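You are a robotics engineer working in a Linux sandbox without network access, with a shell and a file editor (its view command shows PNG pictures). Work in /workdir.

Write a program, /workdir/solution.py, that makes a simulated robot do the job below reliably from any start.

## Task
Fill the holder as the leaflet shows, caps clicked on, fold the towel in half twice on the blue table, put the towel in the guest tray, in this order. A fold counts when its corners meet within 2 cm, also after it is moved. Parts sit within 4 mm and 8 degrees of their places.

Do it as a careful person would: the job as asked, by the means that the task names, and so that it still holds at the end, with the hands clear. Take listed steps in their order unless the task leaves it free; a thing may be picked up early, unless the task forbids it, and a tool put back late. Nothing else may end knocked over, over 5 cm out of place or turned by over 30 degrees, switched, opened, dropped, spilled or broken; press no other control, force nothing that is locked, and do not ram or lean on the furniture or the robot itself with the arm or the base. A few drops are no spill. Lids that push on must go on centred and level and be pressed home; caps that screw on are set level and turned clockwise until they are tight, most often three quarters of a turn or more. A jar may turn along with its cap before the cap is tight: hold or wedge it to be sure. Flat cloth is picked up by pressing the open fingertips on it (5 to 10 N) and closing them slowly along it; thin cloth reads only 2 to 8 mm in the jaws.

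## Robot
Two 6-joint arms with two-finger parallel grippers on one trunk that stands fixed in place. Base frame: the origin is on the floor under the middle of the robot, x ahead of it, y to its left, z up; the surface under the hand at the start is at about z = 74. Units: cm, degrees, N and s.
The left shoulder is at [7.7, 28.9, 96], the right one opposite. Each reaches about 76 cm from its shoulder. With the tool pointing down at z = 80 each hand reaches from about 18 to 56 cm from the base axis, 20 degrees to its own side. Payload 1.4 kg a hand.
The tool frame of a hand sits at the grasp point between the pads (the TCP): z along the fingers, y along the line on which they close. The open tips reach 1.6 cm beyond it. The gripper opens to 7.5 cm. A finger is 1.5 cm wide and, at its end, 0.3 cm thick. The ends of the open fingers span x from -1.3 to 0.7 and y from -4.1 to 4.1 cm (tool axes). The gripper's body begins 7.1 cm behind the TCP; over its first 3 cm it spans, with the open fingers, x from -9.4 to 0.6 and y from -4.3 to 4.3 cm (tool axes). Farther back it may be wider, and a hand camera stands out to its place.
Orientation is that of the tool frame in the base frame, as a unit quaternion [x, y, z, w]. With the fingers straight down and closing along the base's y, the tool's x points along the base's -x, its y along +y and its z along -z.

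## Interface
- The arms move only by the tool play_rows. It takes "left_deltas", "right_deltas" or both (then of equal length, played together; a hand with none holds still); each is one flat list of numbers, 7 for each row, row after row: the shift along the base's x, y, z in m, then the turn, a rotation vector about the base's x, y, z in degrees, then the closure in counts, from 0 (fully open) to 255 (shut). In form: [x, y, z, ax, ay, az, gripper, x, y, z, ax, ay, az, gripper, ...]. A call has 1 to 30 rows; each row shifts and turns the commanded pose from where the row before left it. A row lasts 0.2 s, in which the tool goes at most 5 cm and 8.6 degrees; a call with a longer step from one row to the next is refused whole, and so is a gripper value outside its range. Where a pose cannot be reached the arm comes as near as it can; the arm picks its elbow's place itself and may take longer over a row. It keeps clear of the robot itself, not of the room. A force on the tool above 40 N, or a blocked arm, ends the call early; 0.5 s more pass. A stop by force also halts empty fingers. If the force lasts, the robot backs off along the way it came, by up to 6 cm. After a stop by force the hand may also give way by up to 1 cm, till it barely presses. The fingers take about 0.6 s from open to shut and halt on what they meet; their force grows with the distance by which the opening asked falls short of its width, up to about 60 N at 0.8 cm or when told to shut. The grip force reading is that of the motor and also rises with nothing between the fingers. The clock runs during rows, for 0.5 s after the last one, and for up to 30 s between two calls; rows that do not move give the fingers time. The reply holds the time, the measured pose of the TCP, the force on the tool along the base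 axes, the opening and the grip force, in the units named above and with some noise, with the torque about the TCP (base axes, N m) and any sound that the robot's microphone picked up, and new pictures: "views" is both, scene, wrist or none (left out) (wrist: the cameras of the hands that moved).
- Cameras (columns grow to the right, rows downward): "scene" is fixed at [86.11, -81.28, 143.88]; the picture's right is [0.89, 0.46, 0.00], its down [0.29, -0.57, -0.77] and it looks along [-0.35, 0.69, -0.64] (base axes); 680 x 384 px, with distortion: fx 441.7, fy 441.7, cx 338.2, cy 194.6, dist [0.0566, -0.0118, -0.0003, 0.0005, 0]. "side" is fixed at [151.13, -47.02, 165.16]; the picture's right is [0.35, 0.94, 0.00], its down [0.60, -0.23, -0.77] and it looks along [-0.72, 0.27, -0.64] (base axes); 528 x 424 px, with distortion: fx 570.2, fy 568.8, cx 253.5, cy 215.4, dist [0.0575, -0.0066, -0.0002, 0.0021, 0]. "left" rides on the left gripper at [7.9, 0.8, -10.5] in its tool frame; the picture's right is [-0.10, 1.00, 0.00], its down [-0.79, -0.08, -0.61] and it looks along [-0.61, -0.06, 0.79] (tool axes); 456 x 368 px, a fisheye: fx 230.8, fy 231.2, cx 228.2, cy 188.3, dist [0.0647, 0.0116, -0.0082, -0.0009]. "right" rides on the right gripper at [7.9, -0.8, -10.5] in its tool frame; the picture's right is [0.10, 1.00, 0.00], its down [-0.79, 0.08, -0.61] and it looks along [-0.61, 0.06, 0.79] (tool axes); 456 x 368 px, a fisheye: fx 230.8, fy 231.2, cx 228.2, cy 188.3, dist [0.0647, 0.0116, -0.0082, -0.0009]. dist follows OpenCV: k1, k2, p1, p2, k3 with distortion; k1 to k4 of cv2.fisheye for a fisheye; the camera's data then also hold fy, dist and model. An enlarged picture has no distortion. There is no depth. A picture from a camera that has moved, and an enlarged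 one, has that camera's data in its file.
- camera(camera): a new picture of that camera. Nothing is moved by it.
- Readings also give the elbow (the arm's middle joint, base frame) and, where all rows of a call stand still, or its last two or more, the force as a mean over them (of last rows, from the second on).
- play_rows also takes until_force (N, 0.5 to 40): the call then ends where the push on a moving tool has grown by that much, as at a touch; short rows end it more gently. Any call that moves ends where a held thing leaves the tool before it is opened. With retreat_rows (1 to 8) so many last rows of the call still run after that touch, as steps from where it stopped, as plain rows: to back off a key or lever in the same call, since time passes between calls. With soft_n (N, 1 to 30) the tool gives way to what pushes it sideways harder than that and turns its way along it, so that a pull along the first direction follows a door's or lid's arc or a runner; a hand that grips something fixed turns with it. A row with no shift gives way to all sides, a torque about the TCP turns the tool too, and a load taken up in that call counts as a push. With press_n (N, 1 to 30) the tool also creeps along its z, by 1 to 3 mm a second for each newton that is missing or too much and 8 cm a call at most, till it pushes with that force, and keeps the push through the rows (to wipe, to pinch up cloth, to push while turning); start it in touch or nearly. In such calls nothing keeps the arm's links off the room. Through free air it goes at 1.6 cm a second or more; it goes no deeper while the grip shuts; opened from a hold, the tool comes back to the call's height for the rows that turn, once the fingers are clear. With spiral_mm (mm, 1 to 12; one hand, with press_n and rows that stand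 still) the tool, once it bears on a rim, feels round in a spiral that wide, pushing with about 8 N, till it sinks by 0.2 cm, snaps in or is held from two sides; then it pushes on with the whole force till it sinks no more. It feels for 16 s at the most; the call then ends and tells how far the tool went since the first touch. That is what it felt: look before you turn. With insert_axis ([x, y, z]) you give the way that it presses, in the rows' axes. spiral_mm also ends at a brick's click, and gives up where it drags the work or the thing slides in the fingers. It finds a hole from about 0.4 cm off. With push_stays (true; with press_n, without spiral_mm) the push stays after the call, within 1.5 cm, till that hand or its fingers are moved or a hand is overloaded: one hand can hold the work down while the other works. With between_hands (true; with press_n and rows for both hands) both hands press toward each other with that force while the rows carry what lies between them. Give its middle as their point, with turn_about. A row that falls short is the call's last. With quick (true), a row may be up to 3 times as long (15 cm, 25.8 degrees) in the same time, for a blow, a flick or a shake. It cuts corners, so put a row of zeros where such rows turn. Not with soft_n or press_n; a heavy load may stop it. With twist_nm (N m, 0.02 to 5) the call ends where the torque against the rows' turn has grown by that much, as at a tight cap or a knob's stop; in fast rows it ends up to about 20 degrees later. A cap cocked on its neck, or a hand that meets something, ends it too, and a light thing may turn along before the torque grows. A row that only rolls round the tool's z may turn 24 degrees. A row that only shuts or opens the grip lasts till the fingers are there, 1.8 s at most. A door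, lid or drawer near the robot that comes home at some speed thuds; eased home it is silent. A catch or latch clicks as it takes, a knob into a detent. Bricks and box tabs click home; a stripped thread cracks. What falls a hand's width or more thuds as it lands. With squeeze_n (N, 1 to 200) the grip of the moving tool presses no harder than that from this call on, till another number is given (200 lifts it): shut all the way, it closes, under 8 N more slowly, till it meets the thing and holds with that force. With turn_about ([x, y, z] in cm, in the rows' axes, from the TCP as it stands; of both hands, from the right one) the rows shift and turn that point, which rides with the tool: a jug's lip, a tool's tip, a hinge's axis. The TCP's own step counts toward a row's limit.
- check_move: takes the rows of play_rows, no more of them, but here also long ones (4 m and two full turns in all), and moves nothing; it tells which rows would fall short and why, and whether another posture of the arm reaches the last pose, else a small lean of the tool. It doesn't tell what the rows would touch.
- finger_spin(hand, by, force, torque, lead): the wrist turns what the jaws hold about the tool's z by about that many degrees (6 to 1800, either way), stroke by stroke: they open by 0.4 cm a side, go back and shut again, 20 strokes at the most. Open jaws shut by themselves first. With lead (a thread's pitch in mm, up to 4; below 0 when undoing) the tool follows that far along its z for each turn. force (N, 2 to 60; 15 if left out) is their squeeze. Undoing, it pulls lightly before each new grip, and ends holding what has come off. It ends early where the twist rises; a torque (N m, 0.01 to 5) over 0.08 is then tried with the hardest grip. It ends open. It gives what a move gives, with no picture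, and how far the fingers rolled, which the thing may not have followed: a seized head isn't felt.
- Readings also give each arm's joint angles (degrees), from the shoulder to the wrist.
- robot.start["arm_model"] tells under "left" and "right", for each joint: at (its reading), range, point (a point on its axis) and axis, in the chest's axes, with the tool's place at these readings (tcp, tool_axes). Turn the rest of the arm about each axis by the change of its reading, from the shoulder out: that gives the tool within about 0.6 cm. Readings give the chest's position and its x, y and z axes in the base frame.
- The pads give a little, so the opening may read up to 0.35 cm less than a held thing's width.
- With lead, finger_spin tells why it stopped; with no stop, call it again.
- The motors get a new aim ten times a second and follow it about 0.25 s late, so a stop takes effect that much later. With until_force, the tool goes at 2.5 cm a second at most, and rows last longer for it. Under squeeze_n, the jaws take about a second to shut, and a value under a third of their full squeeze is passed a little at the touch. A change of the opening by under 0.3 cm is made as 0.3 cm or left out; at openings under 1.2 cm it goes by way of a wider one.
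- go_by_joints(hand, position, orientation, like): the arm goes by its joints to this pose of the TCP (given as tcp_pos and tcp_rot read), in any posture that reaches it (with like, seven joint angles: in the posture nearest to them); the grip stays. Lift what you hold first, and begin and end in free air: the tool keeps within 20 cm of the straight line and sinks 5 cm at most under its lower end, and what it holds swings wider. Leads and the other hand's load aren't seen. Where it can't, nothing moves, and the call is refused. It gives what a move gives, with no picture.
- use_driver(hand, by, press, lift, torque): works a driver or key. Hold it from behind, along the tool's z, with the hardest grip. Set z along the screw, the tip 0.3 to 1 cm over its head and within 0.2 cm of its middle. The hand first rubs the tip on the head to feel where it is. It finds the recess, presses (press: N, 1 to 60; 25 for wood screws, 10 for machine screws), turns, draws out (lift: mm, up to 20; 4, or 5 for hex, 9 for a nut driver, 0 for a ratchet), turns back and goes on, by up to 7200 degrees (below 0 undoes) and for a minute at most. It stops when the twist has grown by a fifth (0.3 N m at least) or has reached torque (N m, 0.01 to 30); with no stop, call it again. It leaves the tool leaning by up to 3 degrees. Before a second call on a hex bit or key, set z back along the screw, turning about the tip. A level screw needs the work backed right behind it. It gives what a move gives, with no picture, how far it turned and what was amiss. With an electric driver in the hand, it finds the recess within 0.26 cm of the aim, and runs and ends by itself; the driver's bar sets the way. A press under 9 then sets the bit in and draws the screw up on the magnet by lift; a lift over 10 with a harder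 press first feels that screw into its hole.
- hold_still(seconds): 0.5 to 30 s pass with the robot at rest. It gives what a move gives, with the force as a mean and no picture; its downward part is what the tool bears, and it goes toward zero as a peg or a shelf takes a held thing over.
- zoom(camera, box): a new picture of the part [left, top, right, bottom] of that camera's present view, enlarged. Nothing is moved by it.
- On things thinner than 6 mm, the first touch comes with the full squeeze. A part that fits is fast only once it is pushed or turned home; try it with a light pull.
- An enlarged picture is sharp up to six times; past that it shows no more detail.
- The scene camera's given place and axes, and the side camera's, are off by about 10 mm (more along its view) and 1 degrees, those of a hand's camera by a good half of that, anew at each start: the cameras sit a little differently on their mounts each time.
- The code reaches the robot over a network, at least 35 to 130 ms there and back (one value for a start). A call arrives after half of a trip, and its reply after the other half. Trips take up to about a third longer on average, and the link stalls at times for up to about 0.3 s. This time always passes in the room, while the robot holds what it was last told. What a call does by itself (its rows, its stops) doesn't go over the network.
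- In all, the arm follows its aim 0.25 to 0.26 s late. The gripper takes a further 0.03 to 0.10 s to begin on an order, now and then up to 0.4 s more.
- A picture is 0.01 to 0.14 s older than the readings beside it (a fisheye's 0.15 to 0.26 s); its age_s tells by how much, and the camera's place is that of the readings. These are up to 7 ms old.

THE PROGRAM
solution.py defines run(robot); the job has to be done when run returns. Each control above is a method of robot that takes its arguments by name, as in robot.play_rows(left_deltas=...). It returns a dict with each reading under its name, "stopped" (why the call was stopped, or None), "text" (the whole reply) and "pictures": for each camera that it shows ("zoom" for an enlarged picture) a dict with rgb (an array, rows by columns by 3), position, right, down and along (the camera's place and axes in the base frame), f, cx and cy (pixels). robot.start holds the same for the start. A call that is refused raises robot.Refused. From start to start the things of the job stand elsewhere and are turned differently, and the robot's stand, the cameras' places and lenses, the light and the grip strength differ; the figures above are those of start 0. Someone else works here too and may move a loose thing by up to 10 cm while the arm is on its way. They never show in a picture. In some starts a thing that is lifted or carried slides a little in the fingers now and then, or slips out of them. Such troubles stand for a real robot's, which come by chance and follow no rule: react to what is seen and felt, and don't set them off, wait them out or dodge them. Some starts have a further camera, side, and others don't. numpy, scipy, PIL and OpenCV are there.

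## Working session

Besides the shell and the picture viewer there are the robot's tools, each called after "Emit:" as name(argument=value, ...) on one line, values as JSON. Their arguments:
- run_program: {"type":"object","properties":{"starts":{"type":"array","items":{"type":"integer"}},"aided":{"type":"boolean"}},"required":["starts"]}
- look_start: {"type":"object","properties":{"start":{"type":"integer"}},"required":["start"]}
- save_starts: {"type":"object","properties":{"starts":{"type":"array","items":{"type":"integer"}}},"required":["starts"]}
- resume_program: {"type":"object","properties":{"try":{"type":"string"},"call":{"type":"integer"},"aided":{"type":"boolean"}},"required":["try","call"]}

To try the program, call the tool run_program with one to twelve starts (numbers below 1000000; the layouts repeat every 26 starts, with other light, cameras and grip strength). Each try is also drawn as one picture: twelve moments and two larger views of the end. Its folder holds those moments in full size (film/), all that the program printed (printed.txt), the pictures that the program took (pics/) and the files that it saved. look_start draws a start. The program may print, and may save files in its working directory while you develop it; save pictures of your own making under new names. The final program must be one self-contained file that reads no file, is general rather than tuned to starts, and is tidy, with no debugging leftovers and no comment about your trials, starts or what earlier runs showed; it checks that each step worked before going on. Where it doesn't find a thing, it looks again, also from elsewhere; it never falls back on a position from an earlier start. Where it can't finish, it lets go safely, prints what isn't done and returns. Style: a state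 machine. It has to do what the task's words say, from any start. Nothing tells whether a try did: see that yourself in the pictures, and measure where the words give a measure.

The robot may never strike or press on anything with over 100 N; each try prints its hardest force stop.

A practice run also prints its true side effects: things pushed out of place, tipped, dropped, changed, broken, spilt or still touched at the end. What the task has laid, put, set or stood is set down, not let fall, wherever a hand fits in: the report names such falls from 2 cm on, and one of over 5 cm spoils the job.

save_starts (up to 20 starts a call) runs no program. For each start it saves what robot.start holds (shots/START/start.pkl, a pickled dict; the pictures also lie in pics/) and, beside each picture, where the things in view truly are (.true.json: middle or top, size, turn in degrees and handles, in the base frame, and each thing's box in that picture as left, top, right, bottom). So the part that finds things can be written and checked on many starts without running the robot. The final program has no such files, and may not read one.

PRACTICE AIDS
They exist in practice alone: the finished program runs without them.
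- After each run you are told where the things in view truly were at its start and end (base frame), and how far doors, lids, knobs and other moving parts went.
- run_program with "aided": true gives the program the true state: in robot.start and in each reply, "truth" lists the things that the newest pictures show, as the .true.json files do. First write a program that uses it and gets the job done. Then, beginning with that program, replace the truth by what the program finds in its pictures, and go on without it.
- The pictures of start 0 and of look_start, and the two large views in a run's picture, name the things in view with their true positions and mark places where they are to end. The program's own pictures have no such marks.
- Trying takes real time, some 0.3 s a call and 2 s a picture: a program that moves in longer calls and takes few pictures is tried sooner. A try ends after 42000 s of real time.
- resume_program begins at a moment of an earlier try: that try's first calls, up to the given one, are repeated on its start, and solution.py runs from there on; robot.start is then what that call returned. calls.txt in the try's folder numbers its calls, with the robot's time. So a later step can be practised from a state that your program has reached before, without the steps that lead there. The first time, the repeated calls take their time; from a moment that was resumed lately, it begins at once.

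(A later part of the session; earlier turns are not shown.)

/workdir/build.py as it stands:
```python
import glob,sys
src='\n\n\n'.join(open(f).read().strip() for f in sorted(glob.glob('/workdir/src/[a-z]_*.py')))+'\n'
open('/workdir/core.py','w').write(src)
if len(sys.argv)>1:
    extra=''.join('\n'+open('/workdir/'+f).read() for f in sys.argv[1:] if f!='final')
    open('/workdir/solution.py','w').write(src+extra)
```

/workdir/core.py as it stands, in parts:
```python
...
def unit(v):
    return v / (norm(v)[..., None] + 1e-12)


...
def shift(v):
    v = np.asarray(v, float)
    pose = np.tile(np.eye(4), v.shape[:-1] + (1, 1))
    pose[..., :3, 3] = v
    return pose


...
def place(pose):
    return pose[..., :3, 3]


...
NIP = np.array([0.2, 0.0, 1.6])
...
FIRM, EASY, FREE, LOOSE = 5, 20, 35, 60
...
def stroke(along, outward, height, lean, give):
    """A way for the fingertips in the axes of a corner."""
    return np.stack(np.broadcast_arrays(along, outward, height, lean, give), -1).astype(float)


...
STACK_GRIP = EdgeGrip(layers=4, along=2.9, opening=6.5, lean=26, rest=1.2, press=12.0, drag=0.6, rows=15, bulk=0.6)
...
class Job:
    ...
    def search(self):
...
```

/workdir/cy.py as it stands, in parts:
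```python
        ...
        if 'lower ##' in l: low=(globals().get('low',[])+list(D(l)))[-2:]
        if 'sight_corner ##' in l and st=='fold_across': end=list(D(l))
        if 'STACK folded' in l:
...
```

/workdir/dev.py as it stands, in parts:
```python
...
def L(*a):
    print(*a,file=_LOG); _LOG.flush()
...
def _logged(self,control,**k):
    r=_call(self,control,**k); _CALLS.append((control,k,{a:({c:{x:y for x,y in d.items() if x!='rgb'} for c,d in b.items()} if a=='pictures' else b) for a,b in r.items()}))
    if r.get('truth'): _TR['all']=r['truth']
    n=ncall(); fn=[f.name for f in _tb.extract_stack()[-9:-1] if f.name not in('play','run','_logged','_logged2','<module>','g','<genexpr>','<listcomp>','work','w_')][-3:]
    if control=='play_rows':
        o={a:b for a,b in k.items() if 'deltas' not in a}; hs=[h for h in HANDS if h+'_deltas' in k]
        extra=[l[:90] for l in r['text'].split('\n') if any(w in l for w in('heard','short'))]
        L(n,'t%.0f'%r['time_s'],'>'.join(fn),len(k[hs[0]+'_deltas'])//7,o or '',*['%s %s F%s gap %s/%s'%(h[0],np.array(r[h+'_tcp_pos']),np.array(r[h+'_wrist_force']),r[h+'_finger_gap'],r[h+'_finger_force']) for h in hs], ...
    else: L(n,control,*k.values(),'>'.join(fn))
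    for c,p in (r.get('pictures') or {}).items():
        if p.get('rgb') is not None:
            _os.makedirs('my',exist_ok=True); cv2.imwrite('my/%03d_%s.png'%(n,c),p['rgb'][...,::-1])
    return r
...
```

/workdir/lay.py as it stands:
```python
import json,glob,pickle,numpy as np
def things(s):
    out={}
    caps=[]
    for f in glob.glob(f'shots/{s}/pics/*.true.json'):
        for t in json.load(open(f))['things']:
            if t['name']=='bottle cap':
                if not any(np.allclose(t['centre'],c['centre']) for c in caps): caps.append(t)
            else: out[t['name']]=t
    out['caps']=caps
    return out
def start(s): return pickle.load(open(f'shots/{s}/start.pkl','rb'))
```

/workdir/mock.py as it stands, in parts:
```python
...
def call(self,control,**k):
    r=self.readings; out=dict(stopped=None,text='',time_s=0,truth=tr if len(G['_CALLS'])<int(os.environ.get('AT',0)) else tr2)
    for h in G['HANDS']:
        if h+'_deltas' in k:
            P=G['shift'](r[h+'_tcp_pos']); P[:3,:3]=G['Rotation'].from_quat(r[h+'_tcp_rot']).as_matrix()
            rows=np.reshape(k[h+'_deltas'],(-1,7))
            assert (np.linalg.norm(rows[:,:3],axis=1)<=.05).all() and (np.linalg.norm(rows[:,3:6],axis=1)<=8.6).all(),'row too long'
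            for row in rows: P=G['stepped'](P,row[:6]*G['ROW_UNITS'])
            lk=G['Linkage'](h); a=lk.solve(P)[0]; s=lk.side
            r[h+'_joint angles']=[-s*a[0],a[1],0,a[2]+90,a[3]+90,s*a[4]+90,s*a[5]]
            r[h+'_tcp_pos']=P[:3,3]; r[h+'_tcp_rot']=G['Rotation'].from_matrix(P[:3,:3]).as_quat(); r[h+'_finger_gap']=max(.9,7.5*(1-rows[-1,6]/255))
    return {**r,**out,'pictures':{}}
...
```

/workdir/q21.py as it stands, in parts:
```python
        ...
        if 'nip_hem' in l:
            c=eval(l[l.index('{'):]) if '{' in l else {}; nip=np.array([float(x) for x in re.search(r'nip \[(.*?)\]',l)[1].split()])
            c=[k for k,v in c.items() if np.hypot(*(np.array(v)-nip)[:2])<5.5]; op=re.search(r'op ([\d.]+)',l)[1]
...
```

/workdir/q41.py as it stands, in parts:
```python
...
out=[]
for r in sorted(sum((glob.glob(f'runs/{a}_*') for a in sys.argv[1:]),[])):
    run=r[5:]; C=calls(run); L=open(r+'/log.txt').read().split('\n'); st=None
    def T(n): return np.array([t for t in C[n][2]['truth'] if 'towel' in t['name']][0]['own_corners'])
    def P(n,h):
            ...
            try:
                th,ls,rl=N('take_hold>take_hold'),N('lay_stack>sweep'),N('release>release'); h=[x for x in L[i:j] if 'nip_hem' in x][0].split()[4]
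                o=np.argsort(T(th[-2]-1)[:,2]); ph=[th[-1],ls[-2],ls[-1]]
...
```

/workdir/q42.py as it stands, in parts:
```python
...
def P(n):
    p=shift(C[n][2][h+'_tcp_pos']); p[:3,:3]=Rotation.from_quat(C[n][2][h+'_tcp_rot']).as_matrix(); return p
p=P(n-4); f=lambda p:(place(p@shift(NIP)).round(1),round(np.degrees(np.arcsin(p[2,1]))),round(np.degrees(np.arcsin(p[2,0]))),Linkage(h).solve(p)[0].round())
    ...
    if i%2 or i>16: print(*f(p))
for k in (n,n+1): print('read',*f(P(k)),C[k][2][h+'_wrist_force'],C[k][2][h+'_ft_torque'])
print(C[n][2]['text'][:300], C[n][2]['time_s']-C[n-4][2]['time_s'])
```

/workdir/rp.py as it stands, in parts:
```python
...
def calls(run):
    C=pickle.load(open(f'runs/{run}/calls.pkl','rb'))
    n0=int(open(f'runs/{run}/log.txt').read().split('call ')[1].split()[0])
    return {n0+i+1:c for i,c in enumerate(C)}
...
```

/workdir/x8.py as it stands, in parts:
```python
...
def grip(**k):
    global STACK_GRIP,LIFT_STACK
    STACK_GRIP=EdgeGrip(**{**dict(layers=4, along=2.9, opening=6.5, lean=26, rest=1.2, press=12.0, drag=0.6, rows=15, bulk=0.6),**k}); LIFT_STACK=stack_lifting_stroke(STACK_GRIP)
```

Emit:
resume_program(try="114_start276", call=902, aided=true)

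```text
start 276: the program ran to its end; ended at 1851 s after 26 calls; force stops 0; side effects: none; picture: runs/125_start276/film.png
truly, at the start (base frame, cm): mini shampoo bottle middle [36.3, -7.2, 77.6], turned 46.0 degrees; mini hair oil bottle middle [21.5, 8.5, 77.6], turned 44.0 degrees; mini body wash bottle middle [27.3, 11.8, 77.6], turned -112.0 degrees; mini lotion bottle middle [49.8, 18.4, 77.6], turned -54.0 degrees; talc shaker middle [50.9, 29.9, 77.3], turned 132.0 degrees; bottle cap middle [42.7, 35.5, 74.8], turned 35.0 degrees; bottle cap middle [31.3, 40.8, 74.8], turned 17.0 degrees; bottle cap middle [30.2, 0.8, 74.8], turned -6.0 degrees; bottle cap middle [50.4, 7.9, 74.8], turned -76.0 degrees; towel middle [57.3, -15.8, 76.4], its own corners [[51.0, -8.3, 74.3], [56.1, -20.8, 74.3], [56.6, -24.3, 78.3], [57.0, -3.5, 74.5]], 23% lying open; blue table top [64.3, 4.9, 74.0], turned -45.0 degrees; tray top [76.8, -30.0, 74.5], turned -45.0 degrees; bottle holder middle [63.3, 3.9, 75.2], turned -45.0 degrees
truly, at the end (base frame, cm): mini shampoo bottle middle [55.3, 11.9, 78.4], turned 77.0 degrees; mini hair oil bottle middle [59.3, 7.8, 78.4], turned 150.0 degrees; mini body wash bottle middle [63.1, 3.9, 78.4], turned -36.0 degrees; mini lotion bottle middle [67.1, 0.0, 78.4], turned -66.0 degrees; talc shaker middle [71.3, -4.0, 78.1], turned 106.0 degrees; bottle cap middle [67.1, 0.0, 81.9], turned 1.0 degrees; bottle cap middle [59.3, 7.8, 81.9], turned -44.0 degrees; bottle cap middle [63.1, 3.9, 81.9], turned 20.0 degrees; bottle cap middle [55.3, 11.9, 81.9], turned -129.0 degrees; towel middle [73.1, -30.9, 76.1], its own corners [[62.9, -32.8, 74.8], [62.6, -33.2, 77.2], [62.2, -34.2, 77.1], [62.1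, -33.4, 75.0]], 25% lying open; blue table top [64.3, 4.9, 74.0], turned -45.0 degrees; tray top [76.7, -30.1, 74.5], turned -45.0 degrees
276 code='grip(along=2.9)'
0 1.4/1.4 a [0. 0. 0.3] bcd [-0.4 0.1 0.9] [0.4 0.1 1.5] [-0.1 -1.3 2.1]
right gap 1.13
p 1.1/0.9 a [0.3 -0.3 0.3] bcd [-0.2 0.9 0.9] [0.3 0.8 1.8] [0.2 1.1 3.6] nip [3. -1. 0.2] lean 38
tilt 35.0
l 0.3/0.2 a [1. -1.9 1.7] bcd [-0.2 0.2 2.7] [-0.1 0.1 4.3] [0. 0.3 5.9] nip [3.1 -3.6 2.7] lean 32
F 1.1/1.6 a [-0.1 -0.3 0.8] bcd [-0.1 1. 1. ] [0.5 1.5 3.1] [0.1 0.5 3.2]
```

```bash
cd /workdir && cat >> x8.py <<'E'
def lay(h=2.6,lean=70,end=-2.8,out=(3,2),pre=(5.4,55)):
    global stack_laying_stroke
    def stack_laying_stroke(run_up):
        rest = np.array([1, 0.955, 0.85, 0.715, 0.57, 0.36, 0.17, 0])
        lay = stroke(STACK_GRIP.along + np.minimum(6.4 * rest, 5.6), end - run_up * rest, [25.5, 21.5, 19.5, 17, 14, 9.5, pre[0], h],
                 [35,37,39,41,44,48,pre[1],lean], [EASY] + [8] * 6 + [FIRM])
        return np.r_[lay, lay[-1:] + (0, *out, -10, 3)]
E
cat > variants.txt <<'E'
276 code='grip(along=1.9);lay()'
276 code='grip(along=1.9);lay(h=3.2,lean=85,pre=(6,65))'
276 code='grip(along=2.9);lay()'
E
python build.py dev.py x8.py
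```

```text
(no output)
```

Emit:
resume_program(try="114_start276", call=902, aided=true)

```text
start 276: the program ran to its end; ended at 1855 s after 26 calls; force stops 0; side effects: none; picture: runs/126_start276/film.png
truly, at the start (base frame, cm): mini shampoo bottle middle [36.3, -7.2, 77.6], turned 46.0 degrees; mini hair oil bottle middle [21.5, 8.5, 77.6], turned 44.0 degrees; mini body wash bottle middle [27.3, 11.8, 77.6], turned -112.0 degrees; mini lotion bottle middle [49.8, 18.4, 77.6], turned -54.0 degrees; talc shaker middle [50.9, 29.9, 77.3], turned 132.0 degrees; bottle cap middle [42.7, 35.5, 74.8], turned 35.0 degrees; bottle cap middle [31.3, 40.8, 74.8], turned 17.0 degrees; bottle cap middle [30.2, 0.8, 74.8], turned -6.0 degrees; bottle cap middle [50.4, 7.9, 74.8], turned -76.0 degrees; towel middle [57.3, -15.8, 76.4], its own corners [[51.0, -8.3, 74.3], [56.1, -20.8, 74.3], [56.6, -24.3, 78.3], [57.0, -3.5, 74.5]], 23% lying open; blue table top [64.3, 4.9, 74.0], turned -45.0 degrees; tray top [76.8, -30.0, 74.5], turned -45.0 degrees; bottle holder middle [63.3, 3.9, 75.2], turned -45.0 degrees
truly, at the end (base frame, cm): mini shampoo bottle middle [55.3, 11.9, 78.4], turned 77.0 degrees; mini hair oil bottle middle [59.3, 7.8, 78.4], turned 150.0 degrees; mini body wash bottle middle [63.1, 3.9, 78.4], turned -36.0 degrees; mini lotion bottle middle [67.1, 0.0, 78.4], turned -66.0 degrees; talc shaker middle [71.3, -4.0, 78.1], turned 106.0 degrees; bottle cap middle [67.1, 0.0, 81.9], turned 1.0 degrees; bottle cap middle [59.3, 7.8, 81.9], turned -44.0 degrees; bottle cap middle [63.1, 3.9, 81.9], turned 20.0 degrees; bottle cap middle [55.3, 11.9, 81.9], turned -129.0 degrees; towel middle [75.3, -28.6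, 76.0], its own corners [[65.8, -31.4, 74.9], [64.6, -31.3, 76.5], [64.3, -32.4, 75.7], [64.1, -31.7, 75.0]], 26% lying open; blue table top [64.3, 4.9, 74.0], turned -45.0 degrees; tray top [76.8, -30.0, 74.5], turned -45.0 degrees
276 code='grip(along=1.9);lay()'
0 1.4/1.4 a [0. 0. 0.3] bcd [-0.4 0.1 0.9] [0.4 0.1 1.5] [-0.1 -1.3 2.1]
right gap 0.93
p 1.5/1.1 a [0.5 -0.8 0.6] bcd [-0.5 0.6 1.1] [0.1 1.1 1.8] [-0.6 1.4 3.2] nip [2. -0.9 0.3] lean 38
tilt 35.0
l 2.2/1.6 a [0.2 -3. 2.2] bcd [-0.6 0.7 2.5] [0.1 1.5 3.5] [-0. 2.2 4.9] nip [1.9 -3.2 2.6] lean 51
F 1.7/1.8 a [0.9 -0.9 0.9] bcd [-1. 1.4 1. ] [-0.3 1.8 1.7] [-0.9 0.8 2.5]
```

Emit:
resume_program(try="114_start276", call=902, aided=true)

```text
start 276: the program ran to its end; ended at 1900 s after 26 calls; force stops 0; side effects: none; picture: runs/127_start276/film.png
truly, at the start (base frame, cm): mini shampoo bottle middle [36.3, -7.2, 77.6], turned 46.0 degrees; mini hair oil bottle middle [21.5, 8.5, 77.6], turned 44.0 degrees; mini body wash bottle middle [27.3, 11.8, 77.6], turned -112.0 degrees; mini lotion bottle middle [49.8, 18.4, 77.6], turned -54.0 degrees; talc shaker middle [50.9, 29.9, 77.3], turned 132.0 degrees; bottle cap middle [42.7, 35.5, 74.8], turned 35.0 degrees; bottle cap middle [31.3, 40.8, 74.8], turned 17.0 degrees; bottle cap middle [30.2, 0.8, 74.8], turned -6.0 degrees; bottle cap middle [50.4, 7.9, 74.8], turned -76.0 degrees; towel middle [57.3, -15.8, 76.4], its own corners [[51.0, -8.3, 74.3], [56.1, -20.8, 74.3], [56.6, -24.3, 78.3], [57.0, -3.5, 74.5]], 23% lying open; blue table top [64.3, 4.9, 74.0], turned -45.0 degrees; tray top [76.8, -30.0, 74.5], turned -45.0 degrees; bottle holder middle [63.3, 3.9, 75.2], turned -45.0 degrees
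truly, at the end (base frame, cm): mini shampoo bottle middle [55.3, 11.9, 78.4], turned 77.0 degrees; mini hair oil bottle middle [59.3, 7.8, 78.4], turned 150.0 degrees; mini body wash bottle middle [63.1, 3.9, 78.4], turned -36.0 degrees; mini lotion bottle middle [67.1, 0.0, 78.4], turned -66.0 degrees; talc shaker middle [71.3, -4.0, 78.1], turned 106.0 degrees; bottle cap middle [67.1, 0.0, 81.9], turned 1.0 degrees; bottle cap middle [59.3, 7.8, 81.9], turned -44.0 degrees; bottle cap middle [63.1, 3.9, 81.9], turned 20.0 degrees; bottle cap middle [55.3, 11.9, 81.9], turned -129.0 degrees; towel middle [71.5, -28.8, 76.5], its own corners [[63.8, -26.3, 77.3], [60.6, -27.3, 79.3], [60.0, -27.9, 78.4], [61.1, -27.3, 76.4]], 24% lying open; blue table top [64.3, 4.9, 74.0], turned -45.0 degrees; tray top [76.8, -30.0, 74.5], turned -45.0 degrees
276 code='grip(along=1.9);lay(h=3.2,lean=85,pre=(6,65))'
0 1.4/1.4 a [0. 0. 0.3] bcd [-0.4 0.1 0.9] [0.4 0.1 1.5] [-0.1 -1.3 2.1]
right gap 0.96
p 1.3/1.3 a [0.4 -1.2 0.5] bcd [-0.5 0.5 1. ] [0.2 1.3 1.9] [-0.4 1.3 3.4] nip [2.1 -1.2 0.3] lean 39
tilt 27.5
l 2.7/2.1 a [0.4 -2.6 3.6] bcd [-0.5 0.7 3.6] [0.2 1.8 4.5] [0.1 2.7 5.6] nip [2. -3. 3.7] lean 64
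F 3.4/4.1 a [0.8 -2.4 3.3] bcd [0. 2.9 2.4] [0.2 4.1 4.4] [-0.2 3.3 5.3]
```

Emit:
resume_program(try="114_start276", call=902, aided=true)

```text
start 276: the program ran to its end; ended at 1856 s after 26 calls; force stops 0; side effects: none; picture: runs/128_start276/film.png
truly, at the start (base frame, cm): mini shampoo bottle middle [36.3, -7.2, 77.6], turned 46.0 degrees; mini hair oil bottle middle [21.5, 8.5, 77.6], turned 44.0 degrees; mini body wash bottle middle [27.3, 11.8, 77.6], turned -112.0 degrees; mini lotion bottle middle [49.8, 18.4, 77.6], turned -54.0 degrees; talc shaker middle [50.9, 29.9, 77.3], turned 132.0 degrees; bottle cap middle [42.7, 35.5, 74.8], turned 35.0 degrees; bottle cap middle [31.3, 40.8, 74.8], turned 17.0 degrees; bottle cap middle [30.2, 0.8, 74.8], turned -6.0 degrees; bottle cap middle [50.4, 7.9, 74.8], turned -76.0 degrees; towel middle [57.3, -15.8, 76.4], its own corners [[51.0, -8.3, 74.3], [56.1, -20.8, 74.3], [56.6, -24.3, 78.3], [57.0, -3.5, 74.5]], 23% lying open; blue table top [64.3, 4.9, 74.0], turned -45.0 degrees; tray top [76.8, -30.0, 74.5], turned -45.0 degrees; bottle holder middle [63.3, 3.9, 75.2], turned -45.0 degrees
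truly, at the end (base frame, cm): mini shampoo bottle middle [55.3, 11.9, 78.4], turned 77.0 degrees; mini hair oil bottle middle [59.3, 7.8, 78.4], turned 150.0 degrees; mini body wash bottle middle [63.1, 3.9, 78.4], turned -36.0 degrees; mini lotion bottle middle [67.1, 0.0, 78.4], turned -66.0 degrees; talc shaker middle [71.3, -4.0, 78.1], turned 106.0 degrees; bottle cap middle [67.1, 0.0, 81.9], turned 1.0 degrees; bottle cap middle [59.3, 7.8, 81.9], turned -44.0 degrees; bottle cap middle [63.1, 3.9, 81.9], turned 20.0 degrees; bottle cap middle [55.3, 11.9, 81.9], turned -129.0 degrees; towel middle [74.9, -28.8, 76.0], its own corners [[65.3, -30.2, 74.8], [64.4, -31.5, 77.9], [64.2, -32.1, 76.6], [63.8, -31.5, 76.2]], 25% lying open; blue table top [64.3, 4.9, 74.0], turned -45.0 degrees; tray top [76.8, -30.0, 74.5], turned -45.0 degrees
276 code='grip(along=2.9);lay()'
0 1.4/1.4 a [0. 0. 0.3] bcd [-0.4 0.1 0.9] [0.4 0.1 1.5] [-0.1 -1.3 2.1]
right gap 1.13
p 1.1/0.9 a [0.3 -0.3 0.4] bcd [-0.2 0.8 1. ] [0.3 0.8 1.8] [0.3 1.1 3.6] nip [3. -1. 0.3] lean 38
tilt 35.0
l 2.2/1.4 a [0.2 -2.4 1.7] bcd [-0.1 1. 2.3] [0.2 1.3 3.7] [0.5 2.1 5.2] nip [2.8 -3.1 2.6] lean 51
F 2.0/2.2 a [-0.3 -1.4 0.8] bcd [-0.1 2. 2.2] [0.6 2.1 2.6] [0.3 1.6 3.9]
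```

```bash
cd /workdir; for r in runs/08[1-9]_* runs/09[0-2]_* runs/09[4-9]_* runs/10*_* runs/11[0-3]_*; do echo "${r:5:3} $(head -1 $r/printed.txt | cut -c1-110) | $(grep -o 'gap [0-9.]*' $r/printed.txt | head -1) | $(grep '^F' $r/printed.txt | sed 's/  */ /g; s/\[ /[/g')"; done; grep '^0' runs/100_*/printed.txt
```

```text
081 before worst 2.7 a [ 1.7 -2.2  0.8] b,c,d [-0.2  2.7  0.8] [0.3 2.7 2. ] [0.1 1.7 3.9] |  | 
082 before worst 1.7 a [ 2.2 -1.1  0.8] b,c,d [-0.6  1.6  1.7] [-0.3  1.5  2.8] [-0.2  0.3  4.6] |  | 
083 222  |  | 
084 222 sq=25 |  | 
085 222 tail=(1.25,0.9,0.55,0.2,0,0) |  | 
086 222 ease=0,up=0.3,tail=(1.6,1.6,0,0) |  | 
087 222 sq=12 |  | 
088 222 a=dict(drag=.7),b=dict(drag=.7) |  | 
089 222 a=dict(drag=1),b=dict(drag=1) |  | 
090 222 a=dict(floor=.1,press=3),b=dict(floor=.1,press=6) |  | 
091 222 a=dict(drag=.7),b=dict(drag=.7) |  | 
092 222 a=dict(drag=.6,floor=-.1),b=dict(drag=.55) |  | 
094 258 tilt=-2.5,arm=1,spy=1 | gap 1.29 | F 1.8/2.0 a [0. 0.2 0.3] bcd [-0.3 0.4 0.9] [-0.8 0.4 1.7] [-1.1 -1.4 1.8]
095 258 tilt=-2.5,arm=1,spy=1,along=8.5 | gap 1.29 | F 1.7/1.4 a [0. 1. 0.3] bcd [-0.2 -0.3 1. ] [-0.6 -0.1 1.8] [-0.7 -1.6 2. ]
096 258 tilt=-2.5,arm=1,spy=1,along=2.5 | gap 1.2 | F 1.7/1.5 a [-0.4 -1. 0.3] bcd [-0.1 1. 0.8] [-0.2 1.2 1.4] [-0.4 -0.5 2. ]
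097 258 arm=1,spy=1,edge='diag',along=0,clear=.5 | gap 1.11 | F 1.8/1.6 a [-1. -0.9 0.3] bcd [-0.3 0.8 0.6] [-0.6 1.1 1.1] [-0.7 -0.7 1.9]
098 258 arm=1,spy=1,edge='closed',along=9 | gap 1.02 | F 2.2/2.1 a [2.1 -2.8 0.3] bcd [-0.9 1.2 0.9] [-0.9 1.3 1.6] [-2. -0.6 1.6]
099 258 arm=1,spy=1,edge='open',along=9 |  | 
100 258 tilt=-2.5,arm=1,along=8.5 | gap 1.29 | F 1.8/1.4 a [0. 0.7 0.3] bcd [-0.1 -0.4 1.1] [-0.6 -0.3 1.9] [-0.6 -1.7 2.1]
101 258 tilt=20,arm=1,along=8.5 | gap 1.32 | F 1.5/1.7 a [-1. 0.1 0.3] bcd [0.1 0.3 1.1] [-0.3 0.2 1.8] [-0.4 -1.3 2. ]
102 258 tilt=-2.5,arm=1,along=10 | gap 1.2 | F 9.1/9.6 a [7.7 -4.6 0.2] bcd [-7.1 5.8 0.4] [-7.6 5.9 1.1] [-7.5 4.4 1.4]
103 258 tilt=-2.5,arm=1,along=7 | gap 1.38 | F 1.7/1.8 a [-0.2 0.9 0.4] bcd [0.2 0.2 1.1] [0. 0.2 1.9] [-0.3 -1.5 2. ]
104 258 tilt=35,arm=1,along=8.5 |  | 
105 258 along=5 |  | 
106 258 along=5 | gap 1.41 | F 2.3/1.9 a [1.3 -0.4 0.8] bcd [-2.1 -0.1 2.1] [-1.9 0.5 2.8] [-2. -1.1 3.5]
107 258 along=3 | gap 1.26 | F 1.5/1.6 a [-0.8 -1.7 0.8] bcd [-0. 1. 1.2] [0. 1.6 1.8] [-0.1 0. 2.6]
108 258 along=7.5 | gap 1.32 | F 2.5/2.4 a [0.7 0.8 0.8] bcd [-0.4 0. 1.5] [-0.9 -0.6 2.2] [-1.1 -2.3 2.5]
109 258 along=5,op=6.2 | gap 1.2 | F 1.9/1.6 a [-0.5 -1.6 0.8] bcd [0.1 0.4 1.6] [0.3 0.6 2.3] [-0.1 -1.2 2.5]
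110 258 along=3.2 | gap 1.26 | F 1.4/1.8 a [-0.9 -0.7 0.8] bcd [0. 1.1 1.2] [0. 1.8 1.7] [-0. 0.4 2.5]
111 258 along=3.2,op=6.5 | gap 1.17 | F 1.6/1.3 a [-0.8 -0.3 0.8] bcd [-0. 0.1 1.4] [0.3 0.4 2.2] [-0. -1.1 2.5]
112 258 along=3.2,op=6.5,runup=15.5,hang=70,down=45 | gap 1.17 | F 1.3/0.9 a [-0.7 -1.5 0.8] bcd [-0.3 0.3 2.3] [0. 0.9 3.2] [-0.2 -0.4 3.4]
113 258 along=3.2,op=6.5,runup=12,hang=70,down=45 | gap 1.14 | F 1.7/1.6 a [0.1 -2. 0.8] bcd [-1. 0.9 2.5] [-0.7 1.5 3.1] [-1.3 -0.1 3.6]
0 1.7/1.4 a [0.  0.  0.3] bcd [-0.1 -0.2  1.2] [0.1 0.1 1.9] [-0.  -1.6  2.2]
```

```bash
cd /workdir && sed -i 's/(0, \*out, -10, 3)/(0, *out, 3)/; s/out=(3,2)/out=(3,2,-10)/' x8.py && cat > variants.txt <<'E'
276 code='grip(along=1.9);lay(h=2,lean=0,pre=(4.5,15),out=(2,3,20))'
276 code='grip(along=1.9);lay(h=1.3,lean=20,end=-2,pre=(5.2,39))',rel=[(0,0.5,0.7,28,0),(0,0,1.6,28,3),(0,3,3.5,28,3)]
276 code='grip(along=1.9,drag=0.2);lay(h=2,lean=20,pre=(5.2,35),out=(2.5,2.5,10))'
E
sed -i 's/@P\[-1\]/@P[-2]/' x8.py; python build.py dev.py x8.py
```

```text
(no output)
```

Emit:
resume_program(try="114_start276", call=902, aided=true)

```text
start 276: the program ran to its end; ended at 1851 s after 26 calls; force stops 0; side effects: none; picture: runs/129_start276/film.png
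truly, at the start (base frame, cm): mini shampoo bottle middle [36.3, -7.2, 77.6], turned 46.0 degrees; mini hair oil bottle middle [21.5, 8.5, 77.6], turned 44.0 degrees; mini body wash bottle middle [27.3, 11.8, 77.6], turned -112.0 degrees; mini lotion bottle middle [49.8, 18.4, 77.6], turned -54.0 degrees; talc shaker middle [50.9, 29.9, 77.3], turned 132.0 degrees; bottle cap middle [42.7, 35.5, 74.8], turned 35.0 degrees; bottle cap middle [31.3, 40.8, 74.8], turned 17.0 degrees; bottle cap middle [30.2, 0.8, 74.8], turned -6.0 degrees; bottle cap middle [50.4, 7.9, 74.8], turned -76.0 degrees; towel middle [57.3, -15.8, 76.4], its own corners [[51.0, -8.3, 74.3], [56.1, -20.8, 74.3], [56.6, -24.3, 78.3], [57.0, -3.5, 74.5]], 23% lying open; blue table top [64.3, 4.9, 74.0], turned -45.0 degrees; tray top [76.8, -30.0, 74.5], turned -45.0 degrees; bottle holder middle [63.3, 3.9, 75.2], turned -45.0 degrees
truly, at the end (base frame, cm): mini shampoo bottle middle [55.3, 11.9, 78.4], turned 77.0 degrees; mini hair oil bottle middle [59.3, 7.8, 78.4], turned 150.0 degrees; mini body wash bottle middle [63.1, 3.9, 78.4], turned -36.0 degrees; mini lotion bottle middle [67.1, 0.0, 78.4], turned -66.0 degrees; talc shaker middle [71.3, -4.0, 78.1], turned 106.0 degrees; bottle cap middle [67.1, 0.0, 81.9], turned 1.0 degrees; bottle cap middle [59.3, 7.8, 81.9], turned -44.0 degrees; bottle cap middle [63.1, 3.9, 81.9], turned 20.0 degrees; bottle cap middle [55.3, 11.9, 81.9], turned -129.0 degrees; towel middle [74.1, -29.4, 75.9], its own corners [[64.4, -32.9, 74.8], [63.7, -32.7, 76.3], [63.4, -34.0, 75.7], [63.0, -33.6, 74.9]], 25% lying open; blue table top [64.3, 4.9, 74.0], turned -45.0 degrees; tray top [76.8, -30.0, 74.5], turned -45.0 degrees
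276 code='grip(along=1.9);lay(h=2,lean=0,pre=(4.5,15),out=(2,3,20))'
0 1.4/1.4 a [0. 0. 0.3] bcd [-0.4 0.1 0.9] [0.4 0.1 1.5] [-0.1 -1.3 2.1]
right gap 0.96
p 1.3/1.3 a [0.5 -0.9 0.6] bcd [-0.5 0.5 1. ] [0.1 1.3 2.1] [-0.4 1.2 3.2] nip [2. -1. 0.3] lean 38
tilt 35.0
l 0.8/0.5 a [1.1 -3.2 2.6] bcd [-0.8 0.2 3.6] [-0.1 0.5 4.9] [-0.3 0.3 5.7] nip [2.4 -3.9 2.8] lean 15
F 1.6/1.5 a [1.1 -0.1 0.8] bcd [-0.5 1.5 0.9] [0.1 1.5 1.7] [-0.6 0.4 2.3]
```

Emit:
resume_program(try="114_start276", call=902, aided=true)

```text
start 276: the program ran to its end; ended at 1853 s after 28 calls; force stops 0; side effects: none; picture: runs/130_start276/film.png
truly, at the start (base frame, cm): mini shampoo bottle middle [36.3, -7.2, 77.6], turned 46.0 degrees; mini hair oil bottle middle [21.5, 8.5, 77.6], turned 44.0 degrees; mini body wash bottle middle [27.3, 11.8, 77.6], turned -112.0 degrees; mini lotion bottle middle [49.8, 18.4, 77.6], turned -54.0 degrees; talc shaker middle [50.9, 29.9, 77.3], turned 132.0 degrees; bottle cap middle [42.7, 35.5, 74.8], turned 35.0 degrees; bottle cap middle [31.3, 40.8, 74.8], turned 17.0 degrees; bottle cap middle [30.2, 0.8, 74.8], turned -6.0 degrees; bottle cap middle [50.4, 7.9, 74.8], turned -76.0 degrees; towel middle [57.3, -15.8, 76.4], its own corners [[51.0, -8.3, 74.3], [56.1, -20.8, 74.3], [56.6, -24.3, 78.3], [57.0, -3.5, 74.5]], 23% lying open; blue table top [64.3, 4.9, 74.0], turned -45.0 degrees; tray top [76.8, -30.0, 74.5], turned -45.0 degrees; bottle holder middle [63.3, 3.9, 75.2], turned -45.0 degrees
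truly, at the end (base frame, cm): mini shampoo bottle middle [55.3, 11.9, 78.4], turned 77.0 degrees; mini hair oil bottle middle [59.3, 7.8, 78.4], turned 150.0 degrees; mini body wash bottle middle [63.1, 3.9, 78.4], turned -36.0 degrees; mini lotion bottle middle [67.1, 0.0, 78.4], turned -66.0 degrees; talc shaker middle [71.3, -4.0, 78.1], turned 106.0 degrees; bottle cap middle [67.1, 0.0, 81.9], turned 1.0 degrees; bottle cap middle [59.3, 7.8, 81.9], turned -44.0 degrees; bottle cap middle [63.1, 3.9, 81.9], turned 20.0 degrees; bottle cap middle [55.3, 11.9, 81.9], turned -129.0 degrees; towel middle [73.4, -30.5, 76.1], its own corners [[64.5, -32.9, 74.9], [63.0, -33.2, 77.4], [62.6, -34.4, 77.2], [62.3, -33.5, 76.6]], 25% lying open; blue table top [64.3, 4.9, 74.0], turned -45.0 degrees; tray top [76.8, -30.0, 74.5], turned -45.0 degrees
276 code='grip(along=1.9);lay(h=1.3,lean=20,end=-2,pre=(5.2,39))',rel=[(0,0.5,0.7,28,0),(0,0,1.6,28,3),(0,3,3.5,28,3)]
0 1.4/1.4 a [0. 0. 0.3] bcd [-0.4 0.1 0.9] [0.4 0.1 1.5] [-0.1 -1.3 2.1]
right gap 0.96
p 1.3/1.3 a [0.3 -0.9 0.6] bcd [-0.5 0.5 1.1] [0.2 1.3 2. ] [-0.4 1.2 3.3] nip [2. -1.1 0.3] lean 38
tilt 35.0
l 0.7/0.4 a [1.3 -2.9 2.2] bcd [-0.6 0.4 3. ] [-0.1 0.3 4.5] [-0.2 0.2 5.7] nip [2.7 -3.6 2.6] lean 14
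r 1.6/1.1 a [0.5 -1.4 1.5] bcd [-0.4 0.7 1.9] [-0.1 1.1 3.5] [-0.2 1.6 4.5] nip [2.1 -1.8 2.1] lean 38
r 1.6/1.9 a [0.5 -1.2 1.1] bcd [-0.8 1.2 1.7] [-0.4 1.9 3.3] [-0.6 1.5 4.7] nip [1.7 -1.9 2.3] lean 38
r 2.3/2.3 a [1.1 -0.2 1.1] bcd [-1.1 2. 2.8] [-0.3 2.3 3.8] [-0.8 1.3 3.7] nip [1.7 0.9 4.2] lean 38
F 2.3/2.4 a [1.1 -0.2 0.9] bcd [-1.1 2. 2.6] [-0.3 2.4 3.2] [-0.8 1.3 3.4]
```

Emit:
resume_program(try="114_start276", call=902, aided=true)

```text
start 276: the program ran to its end; ended at 1852 s after 26 calls; force stops 0; side effects: none; picture: runs/131_start276/film.png
truly, at the start (base frame, cm): mini shampoo bottle middle [36.3, -7.2, 77.6], turned 46.0 degrees; mini hair oil bottle middle [21.5, 8.5, 77.6], turned 44.0 degrees; mini body wash bottle middle [27.3, 11.8, 77.6], turned -112.0 degrees; mini lotion bottle middle [49.8, 18.4, 77.6], turned -54.0 degrees; talc shaker middle [50.9, 29.9, 77.3], turned 132.0 degrees; bottle cap middle [42.7, 35.5, 74.8], turned 35.0 degrees; bottle cap middle [31.3, 40.8, 74.8], turned 17.0 degrees; bottle cap middle [30.2, 0.8, 74.8], turned -6.0 degrees; bottle cap middle [50.4, 7.9, 74.8], turned -76.0 degrees; towel middle [57.3, -15.8, 76.4], its own corners [[51.0, -8.3, 74.3], [56.1, -20.8, 74.3], [56.6, -24.3, 78.3], [57.0, -3.5, 74.5]], 23% lying open; blue table top [64.3, 4.9, 74.0], turned -45.0 degrees; tray top [76.8, -30.0, 74.5], turned -45.0 degrees; bottle holder middle [63.3, 3.9, 75.2], turned -45.0 degrees
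truly, at the end (base frame, cm): mini shampoo bottle middle [55.3, 11.9, 78.4], turned 77.0 degrees; mini hair oil bottle middle [59.3, 7.8, 78.4], turned 150.0 degrees; mini body wash bottle middle [63.1, 3.9, 78.4], turned -36.0 degrees; mini lotion bottle middle [67.1, 0.0, 78.4], turned -66.0 degrees; talc shaker middle [71.3, -4.0, 78.1], turned 106.0 degrees; bottle cap middle [67.1, 0.0, 81.9], turned 1.0 degrees; bottle cap middle [59.3, 7.8, 81.9], turned -44.0 degrees; bottle cap middle [63.1, 3.9, 81.9], turned 20.0 degrees; bottle cap middle [55.3, 11.9, 81.9], turned -129.0 degrees; towel middle [73.1, -30.0, 76.0], its own corners [[62.6, -33.5, 74.8], [62.9, -33.0, 77.5], [62.8, -34.1, 77.7], [62.2, -33.6, 77.0]], 25% lying open; blue table top [64.3, 4.9, 74.0], turned -45.0 degrees; tray top [76.8, -30.0, 74.5], turned -45.0 degrees
276 code='grip(along=1.9,drag=0.2);lay(h=2,lean=20,pre=(5.2,35),out=(2.5,2.5,10))'
0 1.4/1.4 a [0. 0. 0.3] bcd [-0.4 0.1 0.9] [0.4 0.1 1.5] [-0.1 -1.3 2.1]
right gap 1.13
p 1.6/1.7 a [0.3 -1.6 0.4] bcd [-0.3 0.4 1. ] [0.5 1.7 3. ] [-0.5 0.9 3.2] nip [2. -2.1 0.3] lean 36
tilt 35.0
l 1.9/1.7 a [0.8 -3.1 2.3] bcd [-0.5 0.4 3.3] [1.3 1.1 5.6] [0. 0.6 5.6] nip [2.4 -3.7 2.7] lean 23
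F 1.1/0.9 a [0.2 1.6 0.8] bcd [-0.2 0.4 3. ] [0.6 0.3 3.7] [-0.1 -0.6 3.5]
```

```bash
cd /workdir && cat > q43.py <<'E'
from rp import *
import re
np.set_printoptions(precision=1,floatmode='fixed')
out=[]
for r in sorted(sum((glob.glob(f'runs/{a}_*') for a in sys.argv[1:]),[])):
    run=r[5:]; C=calls(run); L=open(r+'/log.txt').read().split('\n'); st=None
    def T(n): return np.array([t for t in C[n][2]['truth'] if 'towel' in t['name']][0]['own_corners'])
    def P(n,h):
        p=shift(C[n][2][h+'_tcp_pos']); p[:3,:3]=Rotation.from_quat(C[n][2][h+'_tcp_rot']).as_matrix(); return p@shift(NIP)
    for i,l in enumerate(L):
        if l.startswith('== stow'):
            j=next(k for k in range(i+1,len(L)) if L[k].startswith('=='))
            N=lambda w:[int(x.split()[0]) for x in L[i:j] if w in x and x[0].isdigit()]
            try:
                th,ls,rl=N('take_hold>take_hold'),N('lay_stack>sweep'),N('release>release'); nh=[x for x in L[i:j] if 'nip_hem' in x][0]; h=nh.split()[4]
                o=np.argsort(T(th[-2]-1)[:,2]); sc=[x for x in L[i:j] if 'sight_corner ##' in x][-1]; loc=eval(sc[sc.index('{'):]); nip=np.array(re.search(r' nip \[(.*?)\]',nh).group(1).split(),float)
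                def flat(n,m):
                    y=unit(P(m,h)[:3,1]*(1,1,0)); y*=np.sign(P(m,h)[2,1]); return -(T(n)[o]-place(P(m,h)))@y
                f0=flat(th[-2]-1,th[-1]); fp=flat(th[-1],th[-1]); ff=flat(rl[0]+1,ls[-1]); fs=flat(th[-2]-1,th[-2])
                sh=(ff[1:]-ff[0])-(f0[1:]-f0[0])
                out.append((sh[0],run[-3:],th[-1],sh,'gap',C[th[-1]][2][h+'_finger_gap'],C[th[-1]][2][h+'_finger_force'],C[ls[-1]][2][h+'_finger_gap'],'Fz',C[th[-2]][2][h+'_wrist_force'][2],C[th[-1]][2][h+'_wrist_force'][2],'along %.1f'%(nip[0]-loc[o[0]][0]),'tilt',re.search(r'tilt (\S+)',nh).group(1),'a from start %.1f'%fs[0],'end %.1f'%f0[0],'a moved %.1f'%(fp[0]-f0[0]),'before',f0[1:]-f0[0]))
            except Exception as e: print(run,repr(e))
for o in sorted(out,key=lambda o:o[0]): print(re.sub(r'\[ ','[',re.sub(r' +',' ',' '.join(map(str,o[1:])))))
E
python q43.py 114
```

```text
294 1048 [-0.2 2.9 4.6] gap 0.24 58.1 0.14 Fz 21.5 15.3 along 0.9 tilt 44 a from start 2.6 end -0.7 a moved 0.5 before [0.2 -0.0 -0.7]
271 582 [0.0 0.1 0.5] gap 0.94 52.9 0.72 Fz 12.4 13.2 along 1.0 tilt 35 a from start 2.0 end -0.4 a moved 0.9 before [0.3 0.3 -0.9]
284 867 [0.2 0.2 0.4] gap 1.07 54.9 0.93 Fz 13.6 12.7 along 2.3 tilt -9 a from start 2.5 end 1.1 a moved 1.2 before [1.0 0.7 0.3]
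284 1041 [0.2 -0.1 0.5] gap 1.18 55.0 1.04 Fz 11.5 13.5 along 2.4 tilt -9 a from start 2.8 end 1.0 a moved 1.1 before [0.7 1.0 -0.3]
282 460 [0.3 0.3 0.3] gap 1.26 46.9 1.06 Fz 12.0 13.1 along 2.9 tilt -9 a from start 1.3 end 0.3 a moved 0.6 before [0.1 0.5 -0.9]
284 437 [0.3 1.1 1.0] gap 1.18 53.7 1.07 Fz 11.3 14.3 along 2.2 tilt -9 a from start 3.3 end 1.5 a moved 0.9 before [0.3 0.7 -0.5]
272 854 [0.3 0.0 0.3] gap 1.17 49.9 1.03 Fz 16.0 15.3 along 2.7 tilt 12 a from start 1.9 end 0.7 a moved 0.8 before [0.8 1.1 0.2]
290 309 [0.4 0.3 0.3] gap 1.15 49.9 0.96 Fz 13.5 15.2 along 2.7 tilt 35 a from start 1.6 end 0.1 a moved 0.3 before [0.5 0.6 -0.7]
282 888 [0.4 0.6 0.9] gap 1.19 43.9 1.08 Fz 12.6 14.7 along 2.5 tilt -2 a from start 1.4 end 0.6 a moved 0.7 before [0.6 0.5 -0.3]
293 924 [0.4 0.4 0.6] gap 1.09 53.6 0.95 Fz 12.8 13.8 along 1.9 tilt 35 a from start 1.9 end 1.2 a moved -1.0 before [0.1 0.6 -0.5]
274 761 [0.5 0.6 0.9] gap 1.17 59.4 0.92 Fz 15.2 14.2 along 1.7 tilt 35 a from start 1.8 end 1.0 a moved -0.5 before [0.3 0.4 -0.7]
286 611 [0.5 0.4 0.7] gap 1.19 56.4 0.98 Fz 13.8 13.5 along 0.9 tilt 35 a from start 2.1 end 1.2 a moved -1.1 before [-0.1 0.1 -1.4]
294 445 [0.6 0.8 1.2] gap 1.09 57.9 0.9 Fz 16.9 13.0 along 1.9 tilt 44 a from start 1.9 end 0.8 a moved -0.8 before [0.4 0.7 -0.4]
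274 994 [0.6 0.9 1.3] gap 1.06 53.3 0.89 Fz 13.3 14.9 along 0.9 tilt 35 a from start 2.3 end 0.8 a moved -0.4 before [-0.5 0.0 -1.7]
293 556 [0.6 1.2 1.3] gap 1.21 58.2 1.12 Fz 13.1 14.3 along 1.1 tilt 27 a from start 2.7 end 1.5 a moved -0.9 before [0.4 -0.4 -0.5]
279 823 [0.7 1.5 1.4] gap 1.21 47.1 1.12 Fz 13.4 16.2 along 2.9 tilt 6 a from start 2.1 end 1.7 a moved -0.5 before [-0.1 -0.2 -1.5]
276 436 [0.7 0.9 1.4] gap 1.07 55.1 0.93 Fz 12.0 14.3 along 2.1 tilt 28 a from start 2.2 end 1.3 a moved -1.1 before [-0.1 0.2 -1.5]
278 754 [0.7 1.0 1.7] gap 1.22 52.9 1.06 Fz 9.5 13.4 along 2.4 tilt 5 a from start 3.0 end 1.6 a moved 0.4 before [0.5 0.1 -0.7]
272 680 [0.7 0.8 1.0] gap 1.21 47.9 1.06 Fz 13.5 12.1 along 2.1 tilt 13 a from start 2.7 end 1.1 a moved -0.0 before [0.1 0.2 -1.0]
293 359 [0.7 1.4 2.1] gap 1.05 54.0 0.92 Fz 15.0 14.8 along 2.0 tilt 28 a from start 2.0 end 1.1 a moved -0.4 before [0.5 -0.0 -0.9]
272 1040 [0.8 1.0 1.3] gap 1.1 49.9 0.81 Fz 1.0 1.7 along 2.6 tilt 13 a from start 2.9 end 2.9 a moved -0.8 before [0.4 0.7 -1.1]
284 725 [0.8 0.4 1.1] gap 1.22 52.5 1.04 Fz 11.5 12.5 along 2.1 tilt -2 a from start 3.2 end 1.6 a moved 0.4 before [0.1 0.4 -1.0]
294 850 [0.8 1.4 1.6] gap 1.07 54.5 0.99 Fz 15.3 15.2 along 2.1 tilt 35 a from start 2.4 end 1.7 a moved -1.3 before [0.1 -0.3 -1.6]
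279 597 [0.8 1.0 1.3] gap 1.21 48.0 1.09 Fz 17.4 26.5 along 2.8 tilt 13 a from start 1.7 end 0.4 a moved 0.6 before [-0.1 -0.2 -1.2]
290 871 [0.9 0.9 1.1] gap 1.13 50.0 0.89 Fz 14.7 13.0 along 2.8 tilt 27 a from start 2.0 end 1.2 a moved -0.7 before [-0.3 0.3 -1.4]
282 1169 [0.9 1.0 1.6] gap 1.23 48.7 1.04 Fz 14.3 13.4 along 2.8 tilt -3 a from start 1.5 end 0.8 a moved 0.2 before [0.3 0.0 -1.1]
271 863 [1.0 1.0 1.5] gap 1.15 44.1 0.96 Fz 11.5 13.6 along 0.7 tilt 35 a from start 2.4 end 1.5 a moved -1.1 before [-0.3 -0.2 -1.2]
272 418 [1.1 1.1 1.2] gap 1.28 44.7 1.14 Fz 11.3 16.5 along 2.1 tilt 12 a from start 2.8 end 1.1 a moved 0.2 before [0.0 0.0 -1.4]
282 711 [1.1 0.8 0.8] gap 1.29 45.0 1.12 Fz 15.0 13.1 along 2.6 tilt -2 a from start 1.8 end 1.0 a moved 0.9 before [-0.2 0.2 -1.0]
294 644 [1.1 1.2 1.7] gap 0.94 58.3 0.83 Fz 15.7 13.0 along 2.4 tilt 43 a from start 2.2 end 1.5 a moved -1.5 before [0.3 0.2 -0.6]
286 932 [1.2 1.8 2.3] gap 1.08 59.3 0.94 Fz 13.9 13.4 along 0.5 tilt 34 a from start 2.9 end 2.0 a moved -1.9 before [-0.1 -0.4 -1.7]
286 758 [1.5 1.6 2.0] gap 0.94 60.3 0.84 Fz 13.0 14.4 along 0.7 tilt 35 a from start 1.5 end 0.4 a moved -0.5 before [0.3 0.5 -0.6]
276 1088 [1.5 1.9 2.0] gap 0.96 59.8 0.78 Fz 13.8 13.5 along 2.4 tilt 28 a from start 1.1 end 0.5 a moved -0.2 before [-0.2 0.1 -1.3]
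293 718 [1.6 2.3 3.2] gap 1.16 58.8 1.02 Fz 12.7 13.0 along 1.7 tilt 27 a from start 2.7 end 2.2 a moved -2.0 before [-0.1 -0.3 -1.6]
276 912 [2.2 2.4 2.7] gap 1.04 57.1 0.84 Fz 15.8 12.8 along 2.2 tilt 28 a from start 1.8 end 0.9 a moved -0.8 before [0.1 0.1 -1.3]
```

```bash
cd /workdir && sed -i 's/def lay(h=2.6,lean=70,end=-2.8,out=(3,2,-10),pre=(5.4,55))/def lay(h=2,lean=20,end=-3.5,out=(2,2.5,10),pre=(5.2,35))/' x8.py && cat > variants.txt <<'E'
276 code='grip(along=1.9,drag=0.25);lay()'
276 code='grip(along=1.5,drag=0.25);lay()'
276 code='grip(along=2.9,drag=0.25);lay()'
276 code='grip(along=3.7,drag=0.25);lay()'
E
python build.py dev.py x8.py
```

```text
(no output)
```

Emit:
resume_program(try="114_start276", call=902, aided=true)

```text
start 276: the program ran to its end; ended at 1852 s after 26 calls; force stops 0; side effects: none; picture: runs/132_start276/film.png
truly, at the start (base frame, cm): mini shampoo bottle middle [36.3, -7.2, 77.6], turned 46.0 degrees; mini hair oil bottle middle [21.5, 8.5, 77.6], turned 44.0 degrees; mini body wash bottle middle [27.3, 11.8, 77.6], turned -112.0 degrees; mini lotion bottle middle [49.8, 18.4, 77.6], turned -54.0 degrees; talc shaker middle [50.9, 29.9, 77.3], turned 132.0 degrees; bottle cap middle [42.7, 35.5, 74.8], turned 35.0 degrees; bottle cap middle [31.3, 40.8, 74.8], turned 17.0 degrees; bottle cap middle [30.2, 0.8, 74.8], turned -6.0 degrees; bottle cap middle [50.4, 7.9, 74.8], turned -76.0 degrees; towel middle [57.3, -15.8, 76.4], its own corners [[51.0, -8.3, 74.3], [56.1, -20.8, 74.3], [56.6, -24.3, 78.3], [57.0, -3.5, 74.5]], 23% lying open; blue table top [64.3, 4.9, 74.0], turned -45.0 degrees; tray top [76.8, -30.0, 74.5], turned -45.0 degrees; bottle holder middle [63.3, 3.9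, 75.2], turned -45.0 degrees
truly, at the end (base frame, cm): mini shampoo bottle middle [55.3, 11.9, 78.4], turned 77.0 degrees; mini hair oil bottle middle [59.3, 7.8, 78.4], turned 150.0 degrees; mini body wash bottle middle [63.1, 3.9, 78.4], turned -36.0 degrees; mini lotion bottle middle [67.1, 0.0, 78.4], turned -66.0 degrees; talc shaker middle [71.3, -4.0, 78.1], turned 106.0 degrees; bottle cap middle [67.1, 0.0, 81.9], turned 1.0 degrees; bottle cap middle [59.3, 7.8, 81.9], turned -44.0 degrees; bottle cap middle [63.1, 3.9, 81.9], turned 20.0 degrees; bottle cap middle [55.3, 11.9, 81.9], turned -129.0 degrees; towel middle [73.5, -30.1, 76.0], its own corners [[62.8, -33.5, 74.8], [63.2, -33.0, 77.3], [62.9, -34.2, 77.2], [62.4, -33.6, 76.6]], 25% lying open; blue table top [64.3, 4.9, 74.0], turned -45.0 degrees; tray top [76.8, -30.0, 74.5], turned -45.0 degrees
276 code='grip(along=1.9,drag=0.25);lay()'
0 1.4/1.4 a [0. 0. 0.3] bcd [-0.4 0.1 0.9] [0.4 0.1 1.5] [-0.1 -1.3 2.1]
right gap 1.16
p 1.6/1.8 a [0.4 -1.6 0.3] bcd [-0.3 0.4 1. ] [0.6 1.7 3. ] [-0.5 0.9 3.2] nip [2.1 -2. 0.3] lean 37
tilt 35.0
l 1.9/1.6 a [0.8 -3.9 2.2] bcd [-0.6 0.3 3.4] [1.1 1.2 5.9] [0. 0.7 5.7] nip [2.4 -4.5 2.8] lean 22
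F 1.2/1.0 a [0.4 0.3 0.8] bcd [-0.2 0.4 2.6] [0.6 0.4 3.2] [-0.1 -0.6 3.3]
```

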